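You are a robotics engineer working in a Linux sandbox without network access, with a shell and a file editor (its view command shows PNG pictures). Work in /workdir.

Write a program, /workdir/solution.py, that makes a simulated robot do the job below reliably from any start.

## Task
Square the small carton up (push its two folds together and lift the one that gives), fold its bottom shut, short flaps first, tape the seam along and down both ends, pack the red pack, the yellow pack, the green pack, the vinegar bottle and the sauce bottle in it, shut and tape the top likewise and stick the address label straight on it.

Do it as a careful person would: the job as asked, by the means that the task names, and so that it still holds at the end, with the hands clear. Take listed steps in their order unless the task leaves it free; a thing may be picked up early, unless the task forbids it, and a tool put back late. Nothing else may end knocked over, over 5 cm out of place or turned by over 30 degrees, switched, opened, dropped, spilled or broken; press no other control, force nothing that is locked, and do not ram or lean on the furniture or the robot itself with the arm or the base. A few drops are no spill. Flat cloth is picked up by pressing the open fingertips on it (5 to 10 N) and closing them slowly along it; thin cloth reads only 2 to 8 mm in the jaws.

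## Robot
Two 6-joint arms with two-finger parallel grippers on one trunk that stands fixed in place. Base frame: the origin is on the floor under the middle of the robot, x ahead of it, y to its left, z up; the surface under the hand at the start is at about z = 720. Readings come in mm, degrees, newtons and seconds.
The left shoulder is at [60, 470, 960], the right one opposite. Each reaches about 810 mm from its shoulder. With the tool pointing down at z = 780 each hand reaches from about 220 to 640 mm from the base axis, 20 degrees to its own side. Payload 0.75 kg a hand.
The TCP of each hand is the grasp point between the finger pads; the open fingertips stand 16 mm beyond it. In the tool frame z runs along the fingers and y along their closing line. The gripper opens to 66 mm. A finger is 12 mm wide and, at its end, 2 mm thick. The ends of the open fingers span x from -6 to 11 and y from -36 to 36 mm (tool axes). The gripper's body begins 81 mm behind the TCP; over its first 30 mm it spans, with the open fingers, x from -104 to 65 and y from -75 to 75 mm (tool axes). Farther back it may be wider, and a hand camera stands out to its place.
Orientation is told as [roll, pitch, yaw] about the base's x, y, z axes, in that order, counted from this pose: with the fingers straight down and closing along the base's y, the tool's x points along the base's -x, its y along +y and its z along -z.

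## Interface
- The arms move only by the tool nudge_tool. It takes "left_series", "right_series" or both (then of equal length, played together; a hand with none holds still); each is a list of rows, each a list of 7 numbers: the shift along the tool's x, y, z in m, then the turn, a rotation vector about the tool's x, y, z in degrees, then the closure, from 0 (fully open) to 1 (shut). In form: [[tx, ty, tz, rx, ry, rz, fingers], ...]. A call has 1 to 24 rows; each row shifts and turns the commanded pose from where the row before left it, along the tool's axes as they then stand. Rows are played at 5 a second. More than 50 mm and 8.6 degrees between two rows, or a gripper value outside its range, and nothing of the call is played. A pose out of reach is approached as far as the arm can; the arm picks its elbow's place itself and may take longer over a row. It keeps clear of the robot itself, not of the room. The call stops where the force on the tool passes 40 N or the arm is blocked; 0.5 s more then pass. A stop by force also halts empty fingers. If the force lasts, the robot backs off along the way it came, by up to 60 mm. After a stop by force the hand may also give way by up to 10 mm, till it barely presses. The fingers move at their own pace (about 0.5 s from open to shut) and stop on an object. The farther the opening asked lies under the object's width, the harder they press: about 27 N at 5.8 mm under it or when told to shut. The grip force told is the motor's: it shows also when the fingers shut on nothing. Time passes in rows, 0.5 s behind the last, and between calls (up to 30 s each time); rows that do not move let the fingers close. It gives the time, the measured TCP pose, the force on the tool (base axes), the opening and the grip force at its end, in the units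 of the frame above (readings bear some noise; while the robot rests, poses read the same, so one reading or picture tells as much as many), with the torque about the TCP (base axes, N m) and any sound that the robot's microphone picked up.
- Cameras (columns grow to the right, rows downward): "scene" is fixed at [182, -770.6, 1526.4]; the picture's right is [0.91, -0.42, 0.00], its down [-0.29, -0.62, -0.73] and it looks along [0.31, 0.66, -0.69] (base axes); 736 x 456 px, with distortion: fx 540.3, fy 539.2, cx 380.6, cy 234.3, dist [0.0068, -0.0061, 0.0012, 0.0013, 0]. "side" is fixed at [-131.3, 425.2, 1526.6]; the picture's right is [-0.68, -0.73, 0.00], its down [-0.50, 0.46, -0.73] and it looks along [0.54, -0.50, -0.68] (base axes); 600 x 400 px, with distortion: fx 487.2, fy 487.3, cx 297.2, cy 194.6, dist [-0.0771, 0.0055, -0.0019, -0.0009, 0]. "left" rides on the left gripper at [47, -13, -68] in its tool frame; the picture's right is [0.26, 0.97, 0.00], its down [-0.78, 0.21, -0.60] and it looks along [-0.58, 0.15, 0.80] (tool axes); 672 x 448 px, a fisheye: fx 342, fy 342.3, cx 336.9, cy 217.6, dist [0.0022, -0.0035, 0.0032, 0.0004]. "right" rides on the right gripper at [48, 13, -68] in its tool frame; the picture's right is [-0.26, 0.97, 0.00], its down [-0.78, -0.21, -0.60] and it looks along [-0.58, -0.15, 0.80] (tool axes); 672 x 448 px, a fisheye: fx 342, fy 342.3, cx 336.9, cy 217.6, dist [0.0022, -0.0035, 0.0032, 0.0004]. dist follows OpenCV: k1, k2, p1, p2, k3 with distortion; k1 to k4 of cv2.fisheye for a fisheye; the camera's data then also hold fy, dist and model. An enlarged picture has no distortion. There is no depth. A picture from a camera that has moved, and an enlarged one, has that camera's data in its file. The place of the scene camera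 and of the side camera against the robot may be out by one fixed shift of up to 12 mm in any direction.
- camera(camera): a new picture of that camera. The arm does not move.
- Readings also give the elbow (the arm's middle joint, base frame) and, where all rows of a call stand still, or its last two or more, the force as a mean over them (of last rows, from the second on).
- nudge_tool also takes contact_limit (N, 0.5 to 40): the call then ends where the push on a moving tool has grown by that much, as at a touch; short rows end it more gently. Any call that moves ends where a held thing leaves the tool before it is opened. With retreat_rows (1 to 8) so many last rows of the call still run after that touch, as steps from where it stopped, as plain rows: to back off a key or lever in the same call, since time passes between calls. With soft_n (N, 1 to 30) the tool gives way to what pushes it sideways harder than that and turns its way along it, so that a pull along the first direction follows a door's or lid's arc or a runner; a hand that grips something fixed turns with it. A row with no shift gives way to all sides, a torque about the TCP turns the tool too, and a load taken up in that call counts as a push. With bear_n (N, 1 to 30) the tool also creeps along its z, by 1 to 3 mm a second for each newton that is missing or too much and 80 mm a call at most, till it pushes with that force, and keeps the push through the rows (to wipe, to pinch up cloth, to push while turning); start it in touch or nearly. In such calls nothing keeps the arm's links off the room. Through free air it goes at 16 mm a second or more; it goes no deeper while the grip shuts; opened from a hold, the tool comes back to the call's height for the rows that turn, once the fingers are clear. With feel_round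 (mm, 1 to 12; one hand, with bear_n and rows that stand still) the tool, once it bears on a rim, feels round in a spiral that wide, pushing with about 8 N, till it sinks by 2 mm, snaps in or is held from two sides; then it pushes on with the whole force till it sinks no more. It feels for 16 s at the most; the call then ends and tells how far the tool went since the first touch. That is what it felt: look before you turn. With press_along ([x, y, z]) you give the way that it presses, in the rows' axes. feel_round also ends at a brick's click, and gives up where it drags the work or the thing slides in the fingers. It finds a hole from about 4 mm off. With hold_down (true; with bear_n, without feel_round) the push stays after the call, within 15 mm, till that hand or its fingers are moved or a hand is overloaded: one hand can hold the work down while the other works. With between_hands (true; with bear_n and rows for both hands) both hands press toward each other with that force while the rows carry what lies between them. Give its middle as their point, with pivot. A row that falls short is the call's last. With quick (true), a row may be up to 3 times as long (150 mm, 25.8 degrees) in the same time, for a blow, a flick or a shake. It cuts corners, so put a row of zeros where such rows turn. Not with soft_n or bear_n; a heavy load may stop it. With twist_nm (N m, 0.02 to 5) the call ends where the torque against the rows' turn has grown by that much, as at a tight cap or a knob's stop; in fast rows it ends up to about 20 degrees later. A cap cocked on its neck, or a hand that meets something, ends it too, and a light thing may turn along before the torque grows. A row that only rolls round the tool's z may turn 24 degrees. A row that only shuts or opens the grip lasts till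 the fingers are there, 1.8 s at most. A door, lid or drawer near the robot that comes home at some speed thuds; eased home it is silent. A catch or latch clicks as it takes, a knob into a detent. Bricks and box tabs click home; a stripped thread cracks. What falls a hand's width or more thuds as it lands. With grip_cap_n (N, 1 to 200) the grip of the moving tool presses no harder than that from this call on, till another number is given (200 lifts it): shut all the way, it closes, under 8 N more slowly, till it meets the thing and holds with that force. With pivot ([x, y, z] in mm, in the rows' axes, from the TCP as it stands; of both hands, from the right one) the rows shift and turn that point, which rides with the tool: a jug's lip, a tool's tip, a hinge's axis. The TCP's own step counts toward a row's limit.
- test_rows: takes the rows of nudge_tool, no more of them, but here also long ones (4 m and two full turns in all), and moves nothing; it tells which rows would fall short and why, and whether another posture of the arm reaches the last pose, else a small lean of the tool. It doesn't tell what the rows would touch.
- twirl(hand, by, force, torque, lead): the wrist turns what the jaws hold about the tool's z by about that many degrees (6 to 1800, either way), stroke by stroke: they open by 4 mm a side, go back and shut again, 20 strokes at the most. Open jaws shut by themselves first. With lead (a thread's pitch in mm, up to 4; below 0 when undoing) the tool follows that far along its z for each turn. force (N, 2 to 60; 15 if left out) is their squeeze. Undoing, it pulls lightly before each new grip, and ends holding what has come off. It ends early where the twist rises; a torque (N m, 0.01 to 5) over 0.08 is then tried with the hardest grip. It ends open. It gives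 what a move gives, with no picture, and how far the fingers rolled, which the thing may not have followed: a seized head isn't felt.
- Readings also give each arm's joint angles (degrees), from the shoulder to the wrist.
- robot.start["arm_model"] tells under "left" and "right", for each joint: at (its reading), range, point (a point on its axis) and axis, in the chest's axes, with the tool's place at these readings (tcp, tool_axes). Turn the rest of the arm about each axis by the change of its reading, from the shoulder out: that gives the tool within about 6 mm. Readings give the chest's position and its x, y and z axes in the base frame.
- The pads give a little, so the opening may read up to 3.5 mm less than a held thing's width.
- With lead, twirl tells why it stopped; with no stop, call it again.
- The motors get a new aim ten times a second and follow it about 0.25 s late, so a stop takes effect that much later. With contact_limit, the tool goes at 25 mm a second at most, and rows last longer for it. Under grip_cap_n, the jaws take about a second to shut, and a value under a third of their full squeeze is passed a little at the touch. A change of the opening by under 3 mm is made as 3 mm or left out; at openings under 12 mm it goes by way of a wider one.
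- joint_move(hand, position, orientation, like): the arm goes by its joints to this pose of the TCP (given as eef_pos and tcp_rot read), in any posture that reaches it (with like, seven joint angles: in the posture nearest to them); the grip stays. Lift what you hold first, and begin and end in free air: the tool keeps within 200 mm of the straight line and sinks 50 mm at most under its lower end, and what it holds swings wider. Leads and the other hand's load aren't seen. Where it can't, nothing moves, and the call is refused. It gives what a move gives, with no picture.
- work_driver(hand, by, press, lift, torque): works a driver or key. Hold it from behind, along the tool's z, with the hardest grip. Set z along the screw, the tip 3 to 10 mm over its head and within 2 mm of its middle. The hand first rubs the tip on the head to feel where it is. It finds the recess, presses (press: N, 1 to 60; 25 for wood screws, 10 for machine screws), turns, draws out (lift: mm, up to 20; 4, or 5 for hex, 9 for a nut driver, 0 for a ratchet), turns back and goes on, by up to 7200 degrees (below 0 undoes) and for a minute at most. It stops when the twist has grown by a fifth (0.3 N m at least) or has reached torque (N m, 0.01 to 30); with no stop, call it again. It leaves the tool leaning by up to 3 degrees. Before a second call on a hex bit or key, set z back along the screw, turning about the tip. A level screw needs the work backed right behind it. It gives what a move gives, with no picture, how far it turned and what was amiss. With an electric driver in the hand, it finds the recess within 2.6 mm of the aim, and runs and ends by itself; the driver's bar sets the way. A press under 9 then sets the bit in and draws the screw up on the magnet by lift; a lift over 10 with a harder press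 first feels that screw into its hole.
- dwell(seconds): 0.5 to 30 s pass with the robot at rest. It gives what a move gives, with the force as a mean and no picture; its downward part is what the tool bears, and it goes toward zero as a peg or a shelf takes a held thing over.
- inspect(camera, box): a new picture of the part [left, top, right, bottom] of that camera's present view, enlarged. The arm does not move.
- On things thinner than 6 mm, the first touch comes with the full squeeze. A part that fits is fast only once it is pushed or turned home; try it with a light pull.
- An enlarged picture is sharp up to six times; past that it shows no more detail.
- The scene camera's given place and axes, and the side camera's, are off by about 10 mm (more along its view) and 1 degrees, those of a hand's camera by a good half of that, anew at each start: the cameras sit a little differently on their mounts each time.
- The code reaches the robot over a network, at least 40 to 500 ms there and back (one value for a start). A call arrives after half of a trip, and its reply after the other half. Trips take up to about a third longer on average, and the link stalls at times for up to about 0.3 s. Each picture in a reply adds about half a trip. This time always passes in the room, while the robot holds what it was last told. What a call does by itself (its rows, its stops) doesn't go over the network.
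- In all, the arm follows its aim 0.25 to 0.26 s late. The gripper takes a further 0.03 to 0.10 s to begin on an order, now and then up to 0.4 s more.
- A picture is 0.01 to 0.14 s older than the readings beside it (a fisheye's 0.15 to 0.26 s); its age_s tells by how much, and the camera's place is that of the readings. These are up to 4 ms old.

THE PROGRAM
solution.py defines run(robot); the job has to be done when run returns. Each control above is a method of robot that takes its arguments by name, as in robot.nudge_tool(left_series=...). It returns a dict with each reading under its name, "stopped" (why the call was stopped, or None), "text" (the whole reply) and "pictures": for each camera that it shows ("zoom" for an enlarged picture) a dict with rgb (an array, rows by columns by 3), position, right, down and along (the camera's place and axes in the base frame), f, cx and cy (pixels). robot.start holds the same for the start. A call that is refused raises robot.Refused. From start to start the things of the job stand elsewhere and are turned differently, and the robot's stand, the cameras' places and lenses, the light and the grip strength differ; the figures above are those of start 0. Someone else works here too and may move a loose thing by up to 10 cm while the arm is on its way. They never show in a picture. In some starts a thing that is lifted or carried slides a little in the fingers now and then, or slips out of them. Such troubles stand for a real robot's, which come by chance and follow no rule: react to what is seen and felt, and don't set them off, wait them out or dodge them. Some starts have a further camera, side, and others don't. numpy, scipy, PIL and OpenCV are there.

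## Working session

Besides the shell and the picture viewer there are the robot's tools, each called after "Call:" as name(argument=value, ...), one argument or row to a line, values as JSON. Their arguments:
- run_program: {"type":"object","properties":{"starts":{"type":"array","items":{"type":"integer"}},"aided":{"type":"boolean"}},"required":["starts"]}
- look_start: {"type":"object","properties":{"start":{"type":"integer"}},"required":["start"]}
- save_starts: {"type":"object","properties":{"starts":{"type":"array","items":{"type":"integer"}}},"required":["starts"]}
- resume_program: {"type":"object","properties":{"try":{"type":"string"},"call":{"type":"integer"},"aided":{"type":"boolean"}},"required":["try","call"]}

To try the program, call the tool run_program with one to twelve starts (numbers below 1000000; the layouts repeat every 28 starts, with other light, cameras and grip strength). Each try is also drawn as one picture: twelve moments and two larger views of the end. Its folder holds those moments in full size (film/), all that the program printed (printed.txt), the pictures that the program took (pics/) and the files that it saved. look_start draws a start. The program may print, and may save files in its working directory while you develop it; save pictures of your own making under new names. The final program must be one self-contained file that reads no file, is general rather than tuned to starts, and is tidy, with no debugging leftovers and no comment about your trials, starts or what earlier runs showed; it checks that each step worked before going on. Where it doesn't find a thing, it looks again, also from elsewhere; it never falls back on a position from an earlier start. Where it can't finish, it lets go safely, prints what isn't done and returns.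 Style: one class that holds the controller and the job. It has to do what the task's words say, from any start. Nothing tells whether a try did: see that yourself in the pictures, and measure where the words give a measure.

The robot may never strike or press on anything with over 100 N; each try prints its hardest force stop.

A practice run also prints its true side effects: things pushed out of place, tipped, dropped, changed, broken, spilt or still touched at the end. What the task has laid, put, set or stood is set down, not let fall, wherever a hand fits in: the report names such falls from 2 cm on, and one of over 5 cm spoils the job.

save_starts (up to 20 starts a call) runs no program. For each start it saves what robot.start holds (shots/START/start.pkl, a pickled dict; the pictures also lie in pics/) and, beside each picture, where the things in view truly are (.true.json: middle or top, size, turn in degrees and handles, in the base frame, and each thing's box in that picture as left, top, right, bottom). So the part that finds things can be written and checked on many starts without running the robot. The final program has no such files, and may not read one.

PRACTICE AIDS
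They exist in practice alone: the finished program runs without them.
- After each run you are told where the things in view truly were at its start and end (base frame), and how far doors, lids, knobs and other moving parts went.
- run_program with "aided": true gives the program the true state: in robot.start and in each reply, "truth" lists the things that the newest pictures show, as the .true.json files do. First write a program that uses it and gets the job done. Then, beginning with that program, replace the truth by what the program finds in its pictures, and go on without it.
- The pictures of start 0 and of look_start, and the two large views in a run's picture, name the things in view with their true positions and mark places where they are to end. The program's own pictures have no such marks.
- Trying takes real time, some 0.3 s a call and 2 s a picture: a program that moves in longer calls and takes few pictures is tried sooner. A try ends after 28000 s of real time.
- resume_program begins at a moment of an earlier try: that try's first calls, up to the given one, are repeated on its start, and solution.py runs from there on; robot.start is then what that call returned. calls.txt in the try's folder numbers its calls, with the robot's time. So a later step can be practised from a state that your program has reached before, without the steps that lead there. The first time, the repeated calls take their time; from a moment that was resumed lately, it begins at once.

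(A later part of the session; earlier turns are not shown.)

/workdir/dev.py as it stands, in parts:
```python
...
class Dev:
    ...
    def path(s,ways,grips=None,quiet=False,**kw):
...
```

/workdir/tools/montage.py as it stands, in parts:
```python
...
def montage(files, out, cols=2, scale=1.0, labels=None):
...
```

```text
truly, at the start (base frame, mm): small carton middle [442.0, -118.0, 722.0], turned -99.0 degrees; red pack middle [434.0, 99.0, 782.0], turned 33.0 degrees; small carton inside top [380.0, -108.0, 798.0], turned -99.0 degrees; yellow pack middle [390.0, 160.0, 782.0], turned 36.0 degrees; green pack middle [346.0, 220.0, 782.0], turned 39.0 degrees; vinegar bottle middle [493.0, 179.0, 772.0], turned 36.0 degrees; sauce bottle middle [440.0, 252.0, 772.0], turned 36.0 degrees; address label middle [491.0, -475.0, 795.0], turned -87.0 degrees; small carton back wall middle [418.0, -266.0, 731.0], turned to 178.0 degrees (shut 90.0, open 0.0); small carton back bottom flap middle [313.0, -249.0, 731.0], turned to 0.0 degrees (shut 90.0, open 0.0); small carton back top flap middle [523.0, -282.0, 731.0], turned to 0.0 degrees (shut 90.0, open 0.0); small carton left wall middle [447.0, -83.0, 728.0], turned to 2.0 degrees (shut 90.0, open 0.0); small carton front bottom flap middle [337.0, -101.0, 722.0], turned to 0.0 degrees (shut 90.0, open 0.0); small carton left bottom flap middle [346.0, -67.0, 728.0], turned to 0.0 degrees (shut 90.0, open 0.0); small carton front top flap middle [547.0, -134.0, 722.0], turned to 0.0 degrees (shut 90.0, open 0.0); small carton left top flap middle [548.0, -99.0, 728.0], turned to 0.0 degrees (shut 90.0, open 0.0)
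truly, at the end (base frame, mm): small carton middle [423.0, -114.0, 790.0], turned -41.0 degrees; red pack middle [327.0, -146.0, 783.0], turned 43.0 degrees; small carton inside top [373.0, -172.0, 728.0], turned -41.0 degrees; yellow pack middle [368.0, -177.0, 780.0], turned 49.0 degrees; green pack middle [408.0, -212.0, 783.0], turned 52.0 degrees; vinegar bottle middle [395.0, -118.0, 771.0], turned 24.0 degrees; sauce bottle middle [421.0, -146.0, 769.0], turned 112.0 degrees; address label middle [396.0, -147.0, 860.0], turned 49.0 degrees; small carton back top flap middle [348.0, -201.0, 858.0], turned to 90.1 degrees (shut 90.0, open 0.0); small carton right top flap middle [429.0, -220.0, 854.0], turned to 89.8 degrees (shut 90.0, open 0.0); small carton front top flap middle [398.0, -143.0, 858.0], turned to 90.1 degrees (shut 90.0, open 0.0); small carton back wall middle [323.0, -230.0, 790.0], turned to 90.3 degrees (shut 90.0, open 0.0); small carton left top flap middle [318.0, -124.0, 854.0], turned to 89.8 degrees (shut 90.0, open 0.0); small carton left wall middle [289.0, -99.0, 790.0], turned to 89.7 degrees (shut 90.0, open 0.0); small carton back bottom flap middle [348.0, -201.0, 722.0], turned to 90.0 degrees (shut 90.0, open 0.0); label feeder middle [517.0, -474.0, 757.0], turned -87.0 degrees
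truly, parts that move: small carton back wall turns from 90 (shut) to 0 (open) degrees: 178 at the start, 45 to 178 on the way, 90.3 at the end; small carton back bottom flap turns from 90 (shut) to 0 (open) degrees: 0 at the start, 0 to 90.4 on the way, 90 at the end; small carton back top flap turns from 90 (shut) to 0 (open) degrees: 0 at the start, -0.3 to 90.3 on the way, 90.1 at the end; small carton left wall turns from 90 (shut) to 0 (open) degrees: 2 at the start, 2 to 135 on the way, 89.7 at the end; small carton front bottom flap turns from 90 (shut) to 0 (open) degrees: 0 at the start, 0 to 90.3 on the way, 90 at the end; small carton left bottom flap turns from 90 (shut) to 0 (open) degrees: 0 at the start, 0 to 101.7 on the way, 89.7 at the end; small carton front top flap turns from 90 (shut) to 0 (open) degrees: 0 at the start, 0 to 90.3 on the way, 90.1 at the end; small carton left top flap turns from 90 (shut) to 0 (open) degrees: 0 at the start, 0 to 98.8 on the way, 89.8 at the end
The carton is packed, taped and labelled.

start 274: the simulator could not run this start; take another

start 277: the program ran to its end; ended at 2026 s after 1093 calls; force stops 0; side effects: none; picture: runs/117_start277/film.png
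truly, at the start (base frame, mm): small carton middle [360.0, 95.0, 722.0], turned -90.0 degrees; red pack middle [502.0, 321.0, 782.0], turned 27.0 degrees; small carton inside top [298.0, 95.0, 798.0], turned -90.0 degrees; yellow pack middle [465.0, 386.0, 782.0], turned 30.0 degrees; green pack middle [428.0, 451.0, 782.0], turned 33.0 degrees; vinegar bottle middle [570.0, 394.0, 772.0], turned 30.0 degrees; sauce bottle middle [526.0, 472.0, 772.0], turned 30.0 degrees; address label middle [440.0, -271.0, 795.0], turned -93.0 degrees; red tape gun middle [478.0, -432.0, 749.0], turned 13.0 degrees; label feeder middle [466.0, -272.0, 757.0], turned -93.0 degrees; sampler tray middle [500.0, 406.0, 727.0], turned 30.0 degrees; small carton left bottom flap middle [258.0, 131.0, 728.0], turned to 0.0 degrees (shut 90.0, open 0.0); small carton left wall middle [360.0, 131.0, 728.0], turned to 2.0 degrees (shut 90.0, open 0.0); small carton front bottom flap middle [254.0, 95.0, 722.0], turned to 0.0 degrees (shut 90.0, open 0.0); small carton left top flap middle [463.0, 131.0, 728.0], turned to 0.0 degrees (shut 90.0, open 0.0)
truly, at the end (base frame, mm): small carton middle [424.0, -28.0, 790.0], turned -42.0 degrees; red pack middle [323.0, -60.0, 783.0], turned -138.0 degrees; small carton inside top [372.0, -85.0, 728.0], turned -42.0 degrees; yellow pack middle [364.0, -92.0, 780.0], turned -132.0 degrees; green pack middle [401.0, -128.0, 783.0], turned -124.0 degrees; vinegar bottle middle [393.0, -35.0, 769.0], turned -44.0 degrees; sauce bottle middle [423.0, -57.0, 769.0], turned -161.0 degrees; address label middle [395.0, -64.0, 860.0], turned 47.0 degrees; small carton back top flap middle [346.0, -114.0, 858.0], turned to 90.1 degrees (shut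 90.0, open 0.0); small carton right top flap middle [427.0, -135.0, 854.0], turned to 89.9 degrees (shut 90.0, open 0.0); small carton back wall middle [321.0, -142.0, 790.0], turned to 90.2 degrees (shut 90.0, open 0.0); label feeder middle [466.0, -272.0, 757.0], turned -93.0 degrees; small carton right wall middle [455.0, -161.0, 790.0], turned to 89.8 degrees (shut 90.0, open 0.0); small carton front top flap middle [398.0, -57.0, 858.0], turned to 90.2 degrees (shut 90.0, open 0.0); small carton left top flap middle [318.0, -36.0, 854.0], turned to 89.9 degrees (shut 90.0, open 0.0); red tape gun middle [484.0, -432.0, 749.0], turned 12.0 degrees
truly, parts that move: small carton left bottom flap turns from 90 (shut) to 0 (open) degrees: 0 at the start, 0 to 100.4 on the way, 89.7 at the end; small carton left wall turns from 90 (shut) to 0 (open) degrees: 2 at the start, 2 to 135 on the way, 89.8 at the end; small carton front bottom flap turns from 90 (shut) to 0 (open) degrees: 0 at the start, 0 to 90.3 on the way, 90 at the end; small carton left top flap turns from 90 (shut) to 0 (open) degrees: 0 at the start, 0 to 99.3 on the way, 89.9 at the end; small carton back wall turns from 90 (shut) to 0 (open) degrees: 178 at the start, 45 to 178 on the way, 90.2 at the end; small carton right wall turns from 90 (shut) to 0 (open) degrees: 2 at the start, 2 to 135 on the way, 89.8 at the end; small carton back top flap turns from 90 (shut) to 0 (open) degrees: 0 at the start, 0 to 90.3 on the way, 90.1 at the end; small carton right top flap turns from 90 (shut) to 0 (open) degrees: -0 at the start, -0 to 101.9 on the way, 89.9 at the end
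The carton is packed, taped and labelled.
```

```bash
cd /workdir && for s in 264 265 266 267 268 269 270 271 272 273 277; do echo "== $s: $(ls runs/117_start$s/pics | grep -c png) pics"; grep -v "^truly" runs/117_start$s/printed.txt | head -8; done; ls runs/117_start264 runs/117_start264/film; ls runs/ | grep 117; ls /tmp/*.py tools
```

```text
== 264: 86 pics
The carton is packed, taped and labelled.
== 265: 77 pics
The carton is packed, taped and labelled.
== 266: 85 pics
The carton is packed, taped and labelled.
== 267: 78 pics
The carton is packed, taped and labelled.
== 268: 85 pics
The carton is packed, taped and labelled.
== 269: 81 pics
The carton is packed, taped and labelled.
== 270: 82 pics
The carton is packed, taped and labelled.
== 271: 82 pics
The carton is packed, taped and labelled.
== 272: 78 pics
The carton is packed, taped and labelled.
== 273: 78 pics
The carton is packed, taped and labelled.
== 277: 81 pics
The carton is packed, taped and labelled.
runs/117_start264:
calls.txt
film
film.png
pics
printed.txt
solution.py

runs/117_start264/film:
00_0s.png
01_37s.png
02_114s.png
03_161s.png
04_235s.png
05_360s.png
06_496s.png
07_752s.png
08_881s.png
09_1030s.png
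10_1268s.png
11_1440s.png
117_start264
117_start265
117_start266
117_start267
117_start268
117_start269
117_start270
117_start271
117_start272
117_start273
117_start274
117_start277
/tmp/a.py
/tmp/ap.py
/tmp/b.py
/tmp/c.py
/tmp/d.py
/tmp/dv_old.py
/tmp/e.py
/tmp/ed.py
/tmp/entry7.py
/tmp/f.py
/tmp/far.py
/tmp/final_109.py
/tmp/final_114.py
/tmp/final_117.py
/tmp/g.py
/tmp/g1.py
/tmp/h.py
/tmp/l.py
/tmp/lat.py
/tmp/ms_old.py
/tmp/p1.py
/tmp/s1.py
/tmp/s2.py
/tmp/s3.py
/tmp/s4.py
/tmp/s5.py
/tmp/s6.py
/tmp/s7.py
/tmp/snaps.py
/tmp/t.py
/tmp/t1.py
/tmp/t10.py
/tmp/t11.py
/tmp/t12.py
/tmp/t13.py
/tmp/t14.py
/tmp/t15.py
/tmp/t2.py
/tmp/t3.py
/tmp/t4.py
/tmp/t5.py
/tmp/t6.py
/tmp/t7.py
/tmp/t8.py
/tmp/t9.py
/tmp/tilt.py
/tmp/tp.py
/tmp/v1.py
/tmp/v2.py
/tmp/v3.py
/tmp/wb.py
/tmp/wb2.py
/tmp/y.py
/tmp/y2.py
/tmp/yc.py
/tmp/ym.py

tools:
boxfit.py
data.py
draw.py
exp026.py
falsesup.py
ingoods.py
ingun.py
last.sh
lastpics.py
layout.py
lg.sh
load.py
log.sh
mockall.sh
mocksum.py
montage.py
mosaic.py
moved.py
ortho.py
plans.py
plot.py
rooms.py
rv.py
sol
st.py
sub.py
tapepics.py
topview.py
views.py
world.py
```

```bash
cd /workdir && cat src/m_tape.py src/m_job.py
```

```text
    # ------------------------------------------------------------------ taping

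    @staticmethod
    def gun_grip(lean):
        """Tool pose in the gun's frame. The gun's weight turns it in the jaws till its tail rests on the hand."""
        return pose((-42, -17, 25), axes((sin(lean), 0, -cos(lean)), y=-Y))

    @staticmethod
    def gun_on_box(way):
        """Poses of the gun in the box's level frame along rows of the roller's way."""
        way = np.asarray(way, float)
        return touching(way[:, :2] @ [X, Z] - GUN_CREEP * Y, rot(Y, way[:, 2]) @ rot(X, 90), ROLLER)

    @staticmethod
    def side_hold():
        """The left hand on the far flap, clear of the gun."""
        inward = rot(Z, -58) @ X
        return touching((-15, 58, 70), axes(inward * tan(53) - Z, x=inward), END_TIP)

    def take_gun(self):
        """Picks the gun up with the right hand."""
        gun = self.hover('gun', {'right': pose(70 * Z) @ self.gun_grip(48)}, OPENING)
        self.settle({'right': gun @ self.gun_grip(48)})
        self.seize('right', 'gun', self.gun_grip(52), GUN_POINTS, (16, 28))
        self.load['right'] = (3.7, place(inv(self.gun_grip(52)), (30, -5, 29)))
        self.shift({'right': 40 * Z}, step=6)
        self.shift({'right': 60 * Z}, step=15)

    def roll_tape(self, box, way, until=None):
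        """Runs the roller along a part of its way, or till a sound comes. True if it came.

        The left hand takes half of the thrust. Where the roller sinks in farther than planned or drifts
        aside, the way is shifted. Snaps, and stretches on which no tape is heard to unwind, are noted.
        """
        grip = self.taken['right'][2]
        roller, across = pose(place(inv(grip), ROLLER)), box[:3, 1]
        for stop in way:
            force, gun = self.firmness * box[:3, :3] @ [stop[3], 0, stop[4]], box @ self.gun_on_box([stop])[0]
            inward, self.heard = force / max(length(force), 5), ''
            self.sunk *= force.any()
            target = pose(self.sunk * inward + self.aside * across + GUN_GIVE * (force @ gun[:3, 1]) * gun[:3, 1])
            target = within_reach('right', target @ gun @ grip, roller[:3, 3]) @ roller
            start = self.wanted('right') @ roller
            far = gap(start, target)[0]
            rows = max(3, int(far / (7 if force.any() else 16)))
            self.follow({'right': between(start, target, rows) @ inv(roller), 'left': [self.wanted('left')] * rows},
                        push={'right': (force, roller[:3, 3]), 'left': (-20 * Z - force * [0.5, 0.5, 0], TIP)})
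            miss = (self.tool('right') @ roller - target)[:3, 3]
            self.sunk = np.clip(self.sunk + 0.7 * (length(force) > 5) * miss @ inward, -12, 12)
            self.aside = np.clip(self.aside - 0.4 * (self.aside + miss @ across), -6, 6)
            self.silence.append(0 if 'rip' in self.heard else self.silence[-1] + far)
            self.snaps += 'snap' in self.heard
            self.gunnote((np.array(stop), round(self.sunk)), box, grip)  # dev
            if until and until in self.heard:
                return True
        return False

    def sight_gun(self):
        """The left hand's camera, which looks along the seam, shows how the gun has shifted in the jaws.

        A gun whose tail does not yet rest on the hand turns about half way there once the roller is pressed on.
        """
        name, home, grip, least = self.taken['right']
        T, _, support = self.fit(name, self.photos('left'), self.tool('right') @ inv(grip), 0, (6, 1, 8, 1, 5, 0.5))
        print('   grip %.2f'%support,place(grip@inv(self.tool('right'))@T,ROLLER)-ROLLER,rotvec((grip@inv(self.tool('right'))@T)[:3,:3]))  # dev
        if support > 0.08:
            grip = inv(T) @ self.tool('right')
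            left_to_turn = max(52 - atan(grip[0, 2], -grip[2, 2]), 0)
            self.taken['right'] = (name, home, pose(grip[:3, 3], rot(Y, -left_to_turn / 2) @ grip[:3, :3]), least)

    def start_tape(self, box):
        """Presses the roller on the right end, under the seam, till the tape sticks there."""
        self.travel({'right': box @ self.gun_on_box(TAPE_WAY['show'])[0] @ self.taken['right'][2]})
        for _ in range(3):
            self.aside = 0.0
            self.roll_tape(box, TAPE_WAY['show'][1:])
            self.sight_gun()
            if self.roll_tape(box, TAPE_WAY['stick'], until='rip'):
                return
            self.roll_tape(box, TAPE_WAY['stick'][:1])
        raise Trouble('the tape does not stick')

    def lay_tape(self, box):
        """Runs the tape up one end, along the seam and down the other end. True if it sounded unbroken.

        The tape rips off its roll as long as it sticks, and snaps when the gun is tipped onto its blade.
        """
        self.silence, self.snaps = [0.0], 0
        self.roll_tape(box, TAPE_WAY['up'] + TAPE_WAY['along'])
        self.shift({'left': 8 * Z}, rows=4, push={'left': NO_PUSH})
        self.shift({'left': 30 * Z}, opening={'left': 16})
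        self.travel({'left': pose(35 * Z) @ box @ self.side_hold()})
        self.move({'left': box @ self.side_hold()}, rows=5)
        self.move({'left': box @ self.side_hold()}, rows=3, push={'left': (-20 * Z, TIP)})
        self.roll_tape(box, TAPE_WAY['on'] + TAPE_WAY['over'])
        early_snaps = self.snaps
        self.roll_tape(box, TAPE_WAY['down'])
        unbroken = max(self.silence) < 85 and not early_snaps
        print('silence', round(max(self.silence)), early_snaps)  # dev
        self.roll_tape(box, TAPE_WAY['cut'], until='snap')
        self.roll_tape(box, TAPE_WAY['off'])
        return unbroken

    def tape_seam(self):
        """Holds the long flaps shut and tapes them. A doubtful strip gets another on top, pressed on harder."""
        self.bring_to_station()
        self.rest('left')
        self.take_gun()
        box = self.shut_flaps()
        self.start_tape(box)
        unbroken = self.lay_tape(box)
        self.shift({'left': 8 * Z}, rows=4, push={'left': NO_PUSH})
        self.shift({'left': 50 * Z})
        self.rest('left')
        for T in self.gun_on_box(TAPE_WAY['back']):
            self.move({'right': box @ T @ self.taken['right'][2]}, free=True)
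        self.put_back('right')
        if not ((unbroken or self.bad_strips > 1) and self.is_taped()):
            self.firmness, self.bad_strips = 1.15, self.bad_strips + 1
            raise Trouble('the tape does not lie along the seam and down both ends')
        self.bad_strips = 0

    def is_taped(self):
        """Looks at the box from both ends, for tape on the seam and on the upper 35 mm of each end."""
        yaw, views = yaw_of(self.things['box']), []
        for turn, far in ((0, 340), (25, 370)):
            bearings = {'left': yaw + 180 + turn, 'right': yaw - turn}
            views += self.look(self.things['box'][:3, 3] + 30 * Z, far, bearings, 42)
            if len(views) < 2 or not self.find_box(views, (40, 40)):
                views += self.look_for('box', *HANDS)
            box, shares = self.frame('box'), []
            for way, normal in ((((-100, 0, 70), (100, 0, 70)), Z), (((-112, 0, 62), (-112, 0, 33)), -X),
                                (((112, 0, 62), (112, 0, 33)), X)):
                points = place(box, along([way], 4)[0])
                facing = [view for view in views if unit(view['pose'][:3, 3] - points[0]) @ box[:3, :3] @ normal > 0.15]
                match = np.fmax.reduce(likeness(seen_at(facing, points), 'tape')) if facing else np.zeros(0)
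                shares.append((np.sum(match > 0.15) + 0.1) / (np.sum(match >= 0) + 0.1))
                self.tapenote(facing, box, way)  # dev
            print('taped', np.array(shares))  # dev
            if min(shares) > 0.7:
                return True
        return False
    # ------------------------------------------------------------------ the job

    def survey(self):
        """Looks over the table with both hand cameras, calibrates the arms from the pictures and finds the things."""
        views = []
        for postures in SURVEY:
            self.swing(dict(zip(HANDS, np.array(postures, float))))
            self.drive({h: [self.goal[h]] for h in HANDS})
            views += self.photos(*HANDS)
        if self.calibrate(views) < 200:
            raise Trouble('the cameras show too little to calibrate the arms')
        for view in views:
            view['image'] = past_fingers(view, self.gains[view['hand']])
        self.find_all(views)

    def steps(self):
        """The parts of the job, and the things that each needs to look for anew if it has to be tried again."""
        return [('finding the things', self.survey, ()),
                ('squaring the carton up', self.square_up, ('flat carton', 'box')),
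                ('standing it bottom up', lambda: self.stand_box(-1), ('box',)),
                ('folding the bottom', self.fold_flaps, ('flaps',)),
                ('taping the bottom', self.tape_seam, ('flaps', 'gun')),
                ('turning the carton upright', lambda: self.stand_box(1), ('box',)),
                *((f'packing the {name}', lambda name=name: self.pack(name), ('box', name)) for name in STOWAGE),
                ('folding the top', self.fold_flaps, ('flaps',)),
                ('taping the top', self.tape_seam, ('flaps', 'gun')),
                ('sticking the label on', self.stick_label, ('box',)),
                ('drawing the hands clear', self.rest, ())]

    def look_again(self, name):
        """Looks for a thing anew; for the box's upper flaps, at all the angles at which they may have been left."""
        self.folds = [(0, 0), (55, 0), (87, 29), (87, 52), (90, 90)] if name == 'flaps' else []
        name = 'box' if self.folds else name
        if name in self.things:
            self.look_for(name, *(HANDS if name in ('flat carton', 'box') else
                                  ['left' if self.things[name][1, 3] > 0 else 'right']))
            self.rest()
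        self.folds = []

    def attempt(self, title, step, needs):
        """Does a step; if it fails, lets go, looks again and tries anew. False if that is no use."""
        for again in range(6):
            try:
                for hand in list(self.taken):
                    self.put_back(hand)
                for name in needs if again else ():
                    self.look_again(name)
                step()
                return True
            except Exception as trouble:
                print(f'Trouble in {title}: {trouble}')
                self.let_go()
        return False

    def work(self):
        steps = self.steps()
        while steps and self.attempt(*steps[0]):
            del steps[0]
        left = ', '.join(title for title, _, _ in steps)
        print(f'Not done: {left}.' if steps else 'The carton is packed, taped and labelled.')
```

```bash
cd /workdir && cat tools/tapepics.py; cat tools/montage.py; ls runs/117_start274; cat runs/117_start274/printed.txt 2>/dev/null | tail; tail -3 runs/117_start274/calls.txt 2>/dev/null; ls runs/117_start264/pics | grep png | tr '\n' ' '
```

```text
from PIL import Image
import sys,glob,os; sys.path.insert(0,'/workdir/tools'); from montage import montage
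import numpy as np
R=sorted(glob.glob('/workdir/runs/*'))[-1]
f=sorted(glob.glob(R+'/pics/*.png'),key=lambda p:int(os.path.basename(p).split('_')[0]))[-3:]
a=Image.open(f[0]).crop((230,130,430,330)).resize((500,500),Image.LANCZOS); b=Image.open(f[1]).crop((150,130,350,330)).resize((500,500),Image.LANCZOS); c=Image.open(f[2]).crop((200,0,520,320)).resize((500,500),Image.LANCZOS)
montage([np.array(x) for x in (a,b,c)],'/workdir/view/m.png',3,0.7)
import sys
from PIL import Image, ImageDraw
def montage(files, out, cols=2, scale=1.0, labels=None):
    ims=[Image.open(f).convert('RGB') if isinstance(f,str) else Image.fromarray(f) for f in files]
    ims=[i.resize((int(i.width*scale),int(i.height*scale)),Image.LANCZOS) for i in ims]
    w=max(i.width for i in ims);h=max(i.height for i in ims)
    rows=(len(ims)+cols-1)//cols
    M=Image.new('RGB',(w*cols,h*rows))
    for k,i in enumerate(ims):
        d=ImageDraw.Draw(i)
        t=labels[k] if labels else (files[k][-40:] if isinstance(files[k],str) else str(k))
        d.rectangle([0,0,6*len(t)+4,12],fill=(0,0,0)); d.text((2,0),t,fill=(255,255,0))
        M.paste(i,((k%cols)*w,(k//cols)*h))
    M.save(out)
if __name__=='__main__':
    montage(sys.argv[4:],sys.argv[1],int(sys.argv[2]),float(sys.argv[3]))
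pics
printed.txt
solution.py
Trouble in sticking the label on: the controller broke the call off; the robot may have moved
While letting go: a move fell short
While letting go: the controller broke the call off; the robot may have moved
Trouble in sticking the label on: the controller broke the call off; the robot may have moved
While letting go: the controller broke the call off; the robot may have moved
000_left.png 000_right.png 000_scene.png 000_side.png 004_left.png 005_right.png 010_left.png 011_right.png 017_left.png 018_right.png 023_left.png 024_right.png 029_left.png 030_right.png 035_left.png 036_right.png 041_left.png 042_right.png 047_left.png 048_right.png 056_left.png 057_right.png 076_left.png 077_right.png 085_left.png 086_right.png 1045_left.png 1046_right.png 1050_right.png 1053_right.png 1061_right.png 1072_right.png 1132_right.png 124_left.png 125_right.png 130_left.png 131_right.png 185_left.png 186_right.png 193_left.png 194_right.png 220_left.png 221_right.png 228_left.png 229_right.png 252_left.png 253_right.png 257_left.png 258_right.png 338_left.png 339_right.png 345_right.png 355_left.png 369_left.png 439_left.png 440_right.png 446_left.png 447_right.png 468_left.png 469_right.png 475_left.png 477_right.png 503_left.png 504_right.png 509_left.png 545_right.png 556_left.png 579_left.png 611_right.png 622_left.png 649_left.png 688_right.png 706_left.png 732_left.png 763_right.png 777_left.png 803_left.png 840_right.png 854_left.png 873_left.png 874_right.png 950_left.png 951_right.png 956_right.png 969_left.png 981_left.png 
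```

```bash
cd /workdir && cat runs/117_start274/printed.txt | cut -c1-200 | head -40; ls -lt --time-style=full-iso runs/117_start274/pics | grep png | head -14; for s in 264 265 266 267 268 269 270 271 272 273 274 277; do ls -lt --time-style=+%H:%M runs/117_start$s/pics | sed -n '2p;$p' | awk '{printf "%s ", $6}'; echo $s; done; cat src/m_label.py
```

```text
Trouble in sticking the label on: the controller broke the call off; the robot may have moved
While letting go: a move fell short
While letting go: the controller broke the call off; the robot may have moved
Trouble in sticking the label on: the controller broke the call off; the robot may have moved
While letting go: the controller broke the call off; the robot may have moved
-rw-r--r-- 1 agent agent 458906 1970-01-01 00:00:00.000000000 +0000 000_left.png
-rw-r--r-- 1 agent agent 373607 1970-01-01 00:00:00.000000000 +0000 000_right.png
-rw-r--r-- 1 agent agent 487750 1970-01-01 00:00:00.000000000 +0000 000_scene.png
-rw-r--r-- 1 agent agent 356517 1970-01-01 00:00:00.000000000 +0000 000_side.png
-rw-r--r-- 1 agent agent 465527 1970-01-01 00:00:00.000000000 +0000 004_left.png
-rw-r--r-- 1 agent agent 373070 1970-01-01 00:00:00.000000000 +0000 005_right.png
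-rw-r--r-- 1 agent agent 447703 1970-01-01 00:00:00.000000000 +0000 010_left.png
-rw-r--r-- 1 agent agent 369808 1970-01-01 00:00:00.000000000 +0000 011_right.png
-rw-r--r-- 1 agent agent 446801 1970-01-01 00:00:00.000000000 +0000 017_left.png
-rw-r--r-- 1 agent agent 324775 1970-01-01 00:00:00.000000000 +0000 018_right.png
-rw-r--r-- 1 agent agent 464848 1970-01-01 00:00:00.000000000 +0000 023_left.png
-rw-r--r-- 1 agent agent 359558 1970-01-01 00:00:00.000000000 +0000 024_right.png
-rw-r--r-- 1 agent agent 440365 1970-01-01 00:00:00.000000000 +0000 029_left.png
-rw-r--r-- 1 agent agent 332829 1970-01-01 00:00:00.000000000 +0000 030_right.png
00:00 00:00 264
00:00 00:00 265
00:00 00:00 266
00:00 00:00 267
00:00 00:00 268
00:00 00:00 269
00:00 00:00 270
00:00 00:00 271
00:00 00:00 272
00:00 00:00 273
00:00 00:00 274
00:00 00:00 277
    # ------------------------------------------------------------------ the label

    @staticmethod
    def label_pinch(pitch, slant, side):
        """Tool pose, in the label's frame, that pinches its free end and bends it up by the pitch."""
        return pose((0, -19, 0), rot(X, -pitch)) @ touching((0, -23, 0), rot(Z, slant) @ axes(Y, x=side * X), TIP)

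    def label_hold(self, at):
        """The left hand, in the box's frame, with both fingertips on the far half of a label that lies there."""
        u, w, _ = place(at, (0, 12, 0))
        return pose(w * Y) @ self.hold_touch(90, u)

    def plan_label(self):
        """The room for peeling the label off and rolling it onto the box, and how to do both.

        The first way is given in the label's frame, with the wrist's bend and the opening at which the lower
        finger passes under its end; the second in the box's, with the label's place.
        """
        box, label, blocks, best = self.frame('box'), self.things['label'], self.obstacles('label'), (-np.inf,)
        peel = pose([(0, 0, -9), (0, 0, 0), (0, -6, 16), (0, -18, 42), (0, -30, 70), (0, -36, 100)])
        roll = pose([(0, 76 - 76 * cos(a), 76 * sin(a) + 1.5 + 30 * (a > 50)) for a in (51, 50, 40, 30, 20, 10, 0)])
        for slant, side in itertools.product((0, -20, 20, -40, 40, -60, 60), (1, -1)):
            takes, lays = [], []
            for pitch, bend in itertools.product((25, 34, 43), (1, -1)):
                way, opening = peel @ self.label_pinch(pitch, slant, side), 76 * sin(pitch) - 18 * cos(pitch) + 16
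                way = np.concatenate([[way[0] @ pose(-35 * Z)], way])
                room = ease('right', label @ way, hand_points(opening, 18), blocks, bend)
                takes.append((min(room, 18) - abs(pitch - 30) / 6 + 6 * bend, room, (way, bend, opening)))
            for w, pitch in itertools.product((33, -33), (34, 42)):
                at = pose((0, w, 70), rot(Z, 90))
                way = at @ roll @ self.label_pinch(pitch, slant, side)
                way = np.concatenate([way, [way[-1] @ pose(-35 * Z)]])
                holds = box @ pose([50 * Z, 0 * Z]) @ self.label_hold(at)
                room = min(ease('right', box @ way, hand_points(32, 18), blocks) + 6,
                           2 * joint_room(inverse('left', holds)),
                           apart(inverse('left', holds), inverse('right', box @ way[-2])).min())
                lays.append((min(room, 14) - abs(pitch - 32) / 3, room, (way, at)))
            take, lay = (max(options, key=lambda option: option[0]) for options in (takes, lays))
            room = min(take[1], lay[1])
            score = take[0] + lay[0] - abs(slant) / 10 + 3 * min(room - 4, 0)
            if score > best[0]:
                best = (score, room, take[2], lay[2])
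                self.dbg=(slant,side,round(float(take[1])),round(float(lay[1])),round(take[2][2]),take[2][1])  # dev
        return best[1:]

    def make_room_for_label(self):
        """Shifts the box to where it neither bars the way to the label nor is out of the way itself."""
        box, rooms = self.things['box'], []
        places = np.r_[box[:2, 3], yaw_of(box)] + [(x, y, turn) for turn in (0, -20, -40) for y in (45, 90, 135, -45)
                                                   for x in (0, -35, 35)]
        for x, y, yaw in places:
            self.things['box'] = level(x, y, box[2, 3], yaw)
            rooms.append(min(self.plan_label()[0], 12))
        self.things['box'], order = box, np.argsort(np.negative(rooms), kind='stable')
        self.shift_box(0, places[order], np.array(rooms)[order])

    def peel_label(self, way, bend, opening):
        """Pinches the label's free end and lifts it off its feeder."""
        self.travel({'right': inverse('right', self.things['label'] @ way[0], bend)}, opening={'right': opening})
        self.settle({'right': self.things['label'] @ way[0]})
        self.confirm('label', 'right')
        way = self.things['label'] @ way
        self.settle({'right': way[1]})
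        self.move({'right': way[2]}, rows=3, opening={'right': [opening - 12, 8, 0]})
        self.move({'right': way[2]}, rows=3)
        self.lab('shut',self.things['label'])  # dev
        for T in way[3:]:
            self.move({'right': T}, step=6)
        self.lab('off',self.things['label'])  # dev
        support = self.fit('stuck label', self.photos('right'), self.things['label'], 3)[2]
        print('bed %.2f'%support); support*=type(self.robot.r).__name__!='Mock'  # dev
        if support > 0.35:
            self.move({'right': way[-1]}, rows=3, opening={'right': opening})
            raise Trouble('the label has stayed on its feeder')
        self.held['right'] = block_points((-60, 60), (-25, 25), (20, 115), 40)

    def lay_label(self, way, at):
        """Rolls the label onto the box. The left hand holds it down while the right one lets go."""
        box = self.frame('box')
        self.travel({'right': box @ way[0]})
        self.settle({'right': box @ way[0]})
        self.settle({'right': box @ way[1]})
        self.see('hover',box@at)  # dev
        for T in way[2:-1]:
            self.move({'right': box @ T}, rows=3)
        hold = box @ self.label_hold(at)
        self.come_down({'left': pose(8 * Z) @ hold}, 30, 40)
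        self.move({'left': hold}, rows=4, push={'left': (-8 * Z, TIP)})
        self.see('held',box@at)  # dev
        self.drive({'right': [self.goal['right']] * 3}, opening={'right': 12})
        self.held['right'] = np.zeros((0, 3))
        self.move({'right': box @ way[-1]}, step=5)
        self.see('out',box@at)  # dev
        self.draw_back('right')
        self.shift({'left': 30 * Z}, step=8, push={'left': NO_PUSH})
        self.rest('left')
        self.see('free',box@at)  # dev

    def press_label(self, w):
        """Dabs the label down from its middle to both ends."""
        dabs = [self.frame('box') @ touching((u, w, 70), axes(-Z + Y * tan(10), x=-X), TIP)
                for u in (0, -19, -38, -50, 19, 38, 50)]
        self.come_down({'right': pose(25 * Z) @ dabs[0]}, 30, 50)
        for T in dabs:
            self.move({'right': pose(25 * Z) @ T}, free=True)
            self.move({'right': T}, rows=4)
            self.move({'right': T}, rows=3, push={'right': (-10 * Z, TIP)})
            self.move({'right': pose(25 * Z) @ T}, rows=3, push={'right': NO_PUSH})

    def take_label(self):
        """Takes the label with a pinch from which it can be laid."""
        self.look_for('label', 'right')
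        if self.plan_label()[0] < 4:
            self.make_room_for_label()
            self.rest()
        room, take, self.laying = self.plan_label()
        print('label', self.dbg)  # dev
        if room < -2:
            raise Trouble('the label is out of reach')
        self.peel_label(*take)

    def stick_label(self):
        """Sticks the label along the box's top and makes sure that it lies there, straight."""
        self.rest()
        if not len(self.held['right']):
            self.take_label()
        self.lay_label(*self.laying)
        self.press_label(self.laying[1][1, 3])
        at, views = self.frame('box') @ self.laying[1], []
        self.see('done',at)  # dev
        for hand in ('right', 'left'):
            views += self.look(at[:3, 3], 270, {hand: 92 * SIDE[hand]}, 70)
            T, _, support = self.fit('stuck label', views, at, 9)
            print('stuck %.2f'%support,(inv(at)@T)[:3,3],round(yaw_of(inv(at)@T),1))  # dev
            if support > 0.25 and gap(T, at)[1] < 8:
                return
        raise Trouble('the label is not seen straight on the box')
```

```bash
cd /workdir && cat > /tmp/ends.py <<'E'
import sys,glob,os,re; sys.path.insert(0,'/workdir/tools')
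from montage import montage
from PIL import Image
import numpy as np
for s in sys.argv[1:]:
    R=f'/workdir/runs/117_start{s}'
    print(s, Image.open(R+'/film.png').size, [Image.open(f).size for f in sorted(glob.glob(R+'/film/*'))[-1:]])
E
python3 /tmp/ends.py 264; head -c 600 runs/117_start264/calls.txt; grep -n "camera\|inspect" runs/117_start264/calls.txt | tail -40 | cut -c1-100
```

```text
264 (1280, 1000) [(640, 400)]
1 1.9 s nudge_tool
2 2.7 s nudge_tool
3 3.4 s nudge_tool
4 3.5 s camera
5 3.6 s camera
6 7.0 s nudge_tool
7 7.8 s nudge_tool
8 8.6 s nudge_tool
9 8.6 s camera
10 8.7 s camera
11 14.4 s nudge_tool
12 15.3 s nudge_tool
13 16.1 s nudge_tool
14 16.8 s nudge_tool
15 16.9 s camera
16 17.0 s camera
17 20.4 s nudge_tool
18 21.2 s nudge_tool
19 21.9 s nudge_tool
20 22.0 s camera
21 22.1 s camera
22 25.9 s nudge_tool
23 26.7 s nudge_tool
24 27.4 s nudge_tool
25 27.5 s camera
26 27.6 s camera
27 31.7 s nudge_tool
28 32.4 s nudge_tool
29 33.2 s nudge_tool
30 33.2 s camera
31 33.3 s camera
32 36.5 s nudge_331:331 464.7 s camera
397:397 556.2 s camera
398:398 556.4 s camera
404:404 570.2 s camera
405:405 570.3 s camera
425:425 599.6 s camera
426:426 599.7 s camera
432:432 611.5 s camera
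433:433 611.6 s camera
458:458 648.5 s camera
459:459 648.6 s camera
464:464 658.9 s camera
499:499 696.2 s camera
510:510 712.1 s camera
532:532 738.9 s camera
563:563 773.9 s camera
574:574 789.8 s camera
600:600 819.7 s camera
638:638 861.1 s camera
655:655 881.5 s camera
681:681 911.6 s camera
711:711 945.8 s camera
725:725 961.8 s camera
750:750 993.8 s camera
786:786 1033.2 s camera
800:800 1049.2 s camera
819:819 1074.0 s camera
820:820 1074.2 s camera
894:894 1177.7 s camera
895:895 1177.8 s camera
900:900 1188.7 s camera
912:912 1205.2 s camera
924:924 1224.3 s camera
987:987 1310.9 s camera
988:988 1311.0 s camera
992:992 1320.9 s camera
995:995 1324.5 s camera
1002:1002 1339.7 s camera
1013:1013 1352.8 s camera
1072:1072 1438.1 s camera
```

View /workdir/runs/117_start264/film.png

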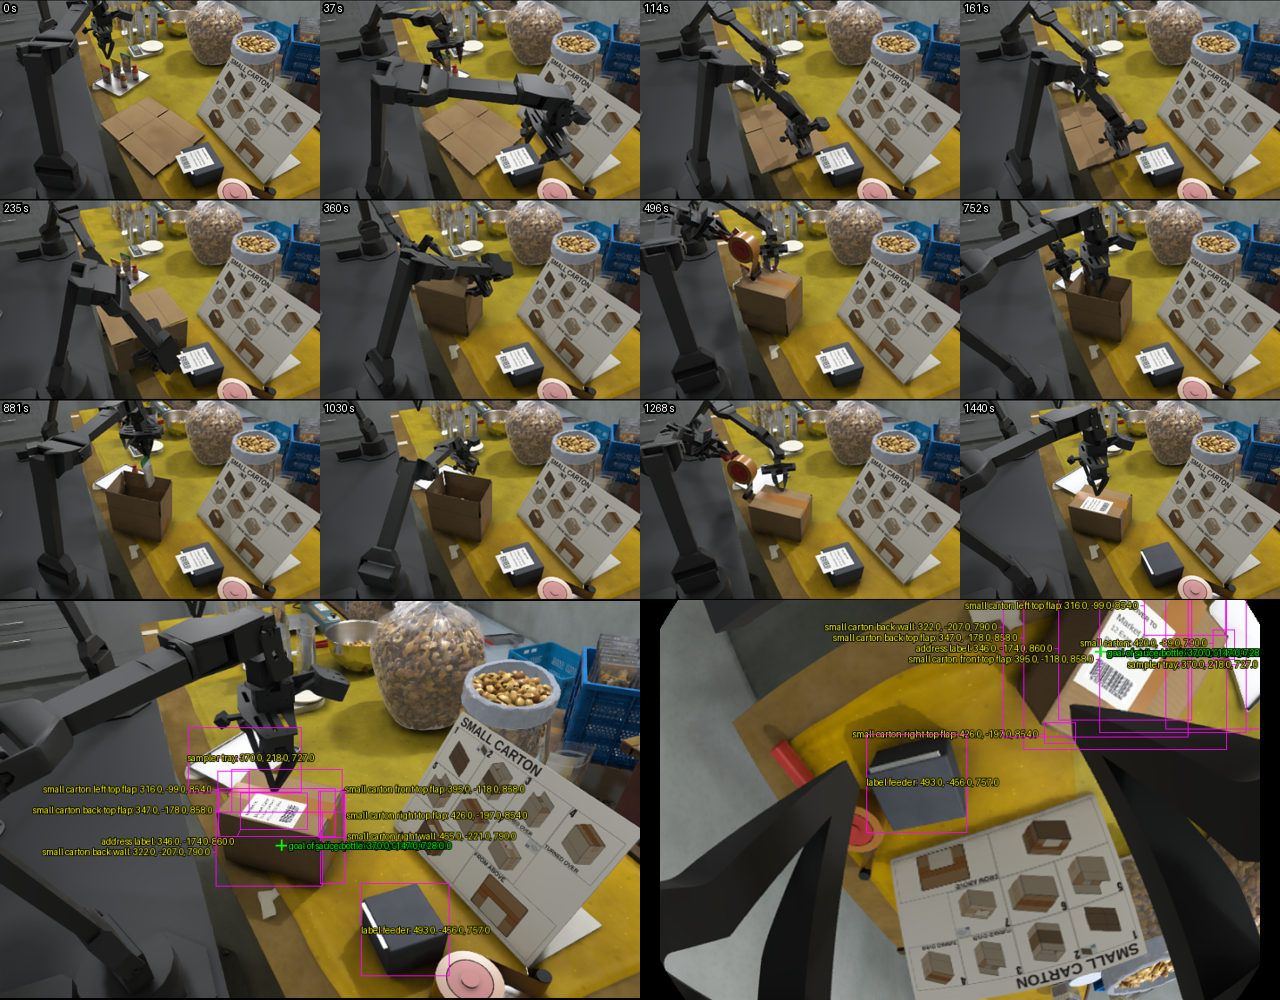

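```bash
cd /workdir && cat > /tmp/ends.py <<'E'
import sys,glob,os,re; sys.path.insert(0,'/workdir/tools')
from montage import montage
from PIL import Image
import numpy as np
def pics(s):
    R=f'/workdir/runs/117_start{s}/pics'
    return sorted([(int(os.path.basename(f).split('_')[0]),os.path.basename(f).split('_')[1][:-4],f) for f in glob.glob(R+'/*.png')])
def tapes(s):
    P=pics(s); out=[]
    for i in range(3,len(P)-1):
        if P[i][1]=='left' and P[i+1][1]=='right' and P[i+1][0]-P[i][0]<=2 and P[i-1][1]=='left' and P[i][0]-P[i-1][0]>48:
            out.append((P[i],P[i+1]))
    return out
if __name__=='__main__':
    ims,labs=[],[]
    for s in sys.argv[2:]:
        T=tapes(s); print(s,[(a[0],b[0]) for a,b in T])
        for k,pair in enumerate(T):
            for n,h,f in pair:
                ims.append(np.array(Image.open(f).convert('RGB').crop((176,20,496,320)))); labs.append(f'{s} {"bottom" if k==0 else "top"} {h} {n}')
    montage(ims,sys.argv[1],4,1.0,labs)
E
python3 /tmp/ends.py view/t1.png 264 265 266 267; python3 /tmp/ends.py view/t2.png 268 269 270 271; python3 /tmp/ends.py view/t3.png 272 273 277 274; python3 -c "
import sys; sys.path.insert(0,'/tmp'); from ends import *
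print([(n,h) for n,h,f in pics(274)][-14:])"
```

```text
264 [(439, 440), (1045, 1046)]
265 [(345, 346), (1054, 1055)]
266 [(390, 391), (1064, 1065)]
267 [(351, 352), (972, 973)]
268 [(393, 394), (1122, 1123)]
269 [(364, 365), (1127, 1128)]
270 [(394, 395), (1004, 1005)]
271 [(393, 394), (988, 989)]
272 [(376, 377), (1012, 1013)]
273 [(357, 358), (971, 972)]
277 [(371, 372), (1069, 1070)]
274 [(395, 396), (1005, 1006)]
[(813, 'left'), (837, 'left'), (838, 'right'), (910, 'left'), (911, 'right'), (916, 'right'), (928, 'left'), (942, 'left'), (1005, 'left'), (1006, 'right'), (1010, 'right'), (1013, 'right'), (1019, 'right'), (1028, 'right')]
```

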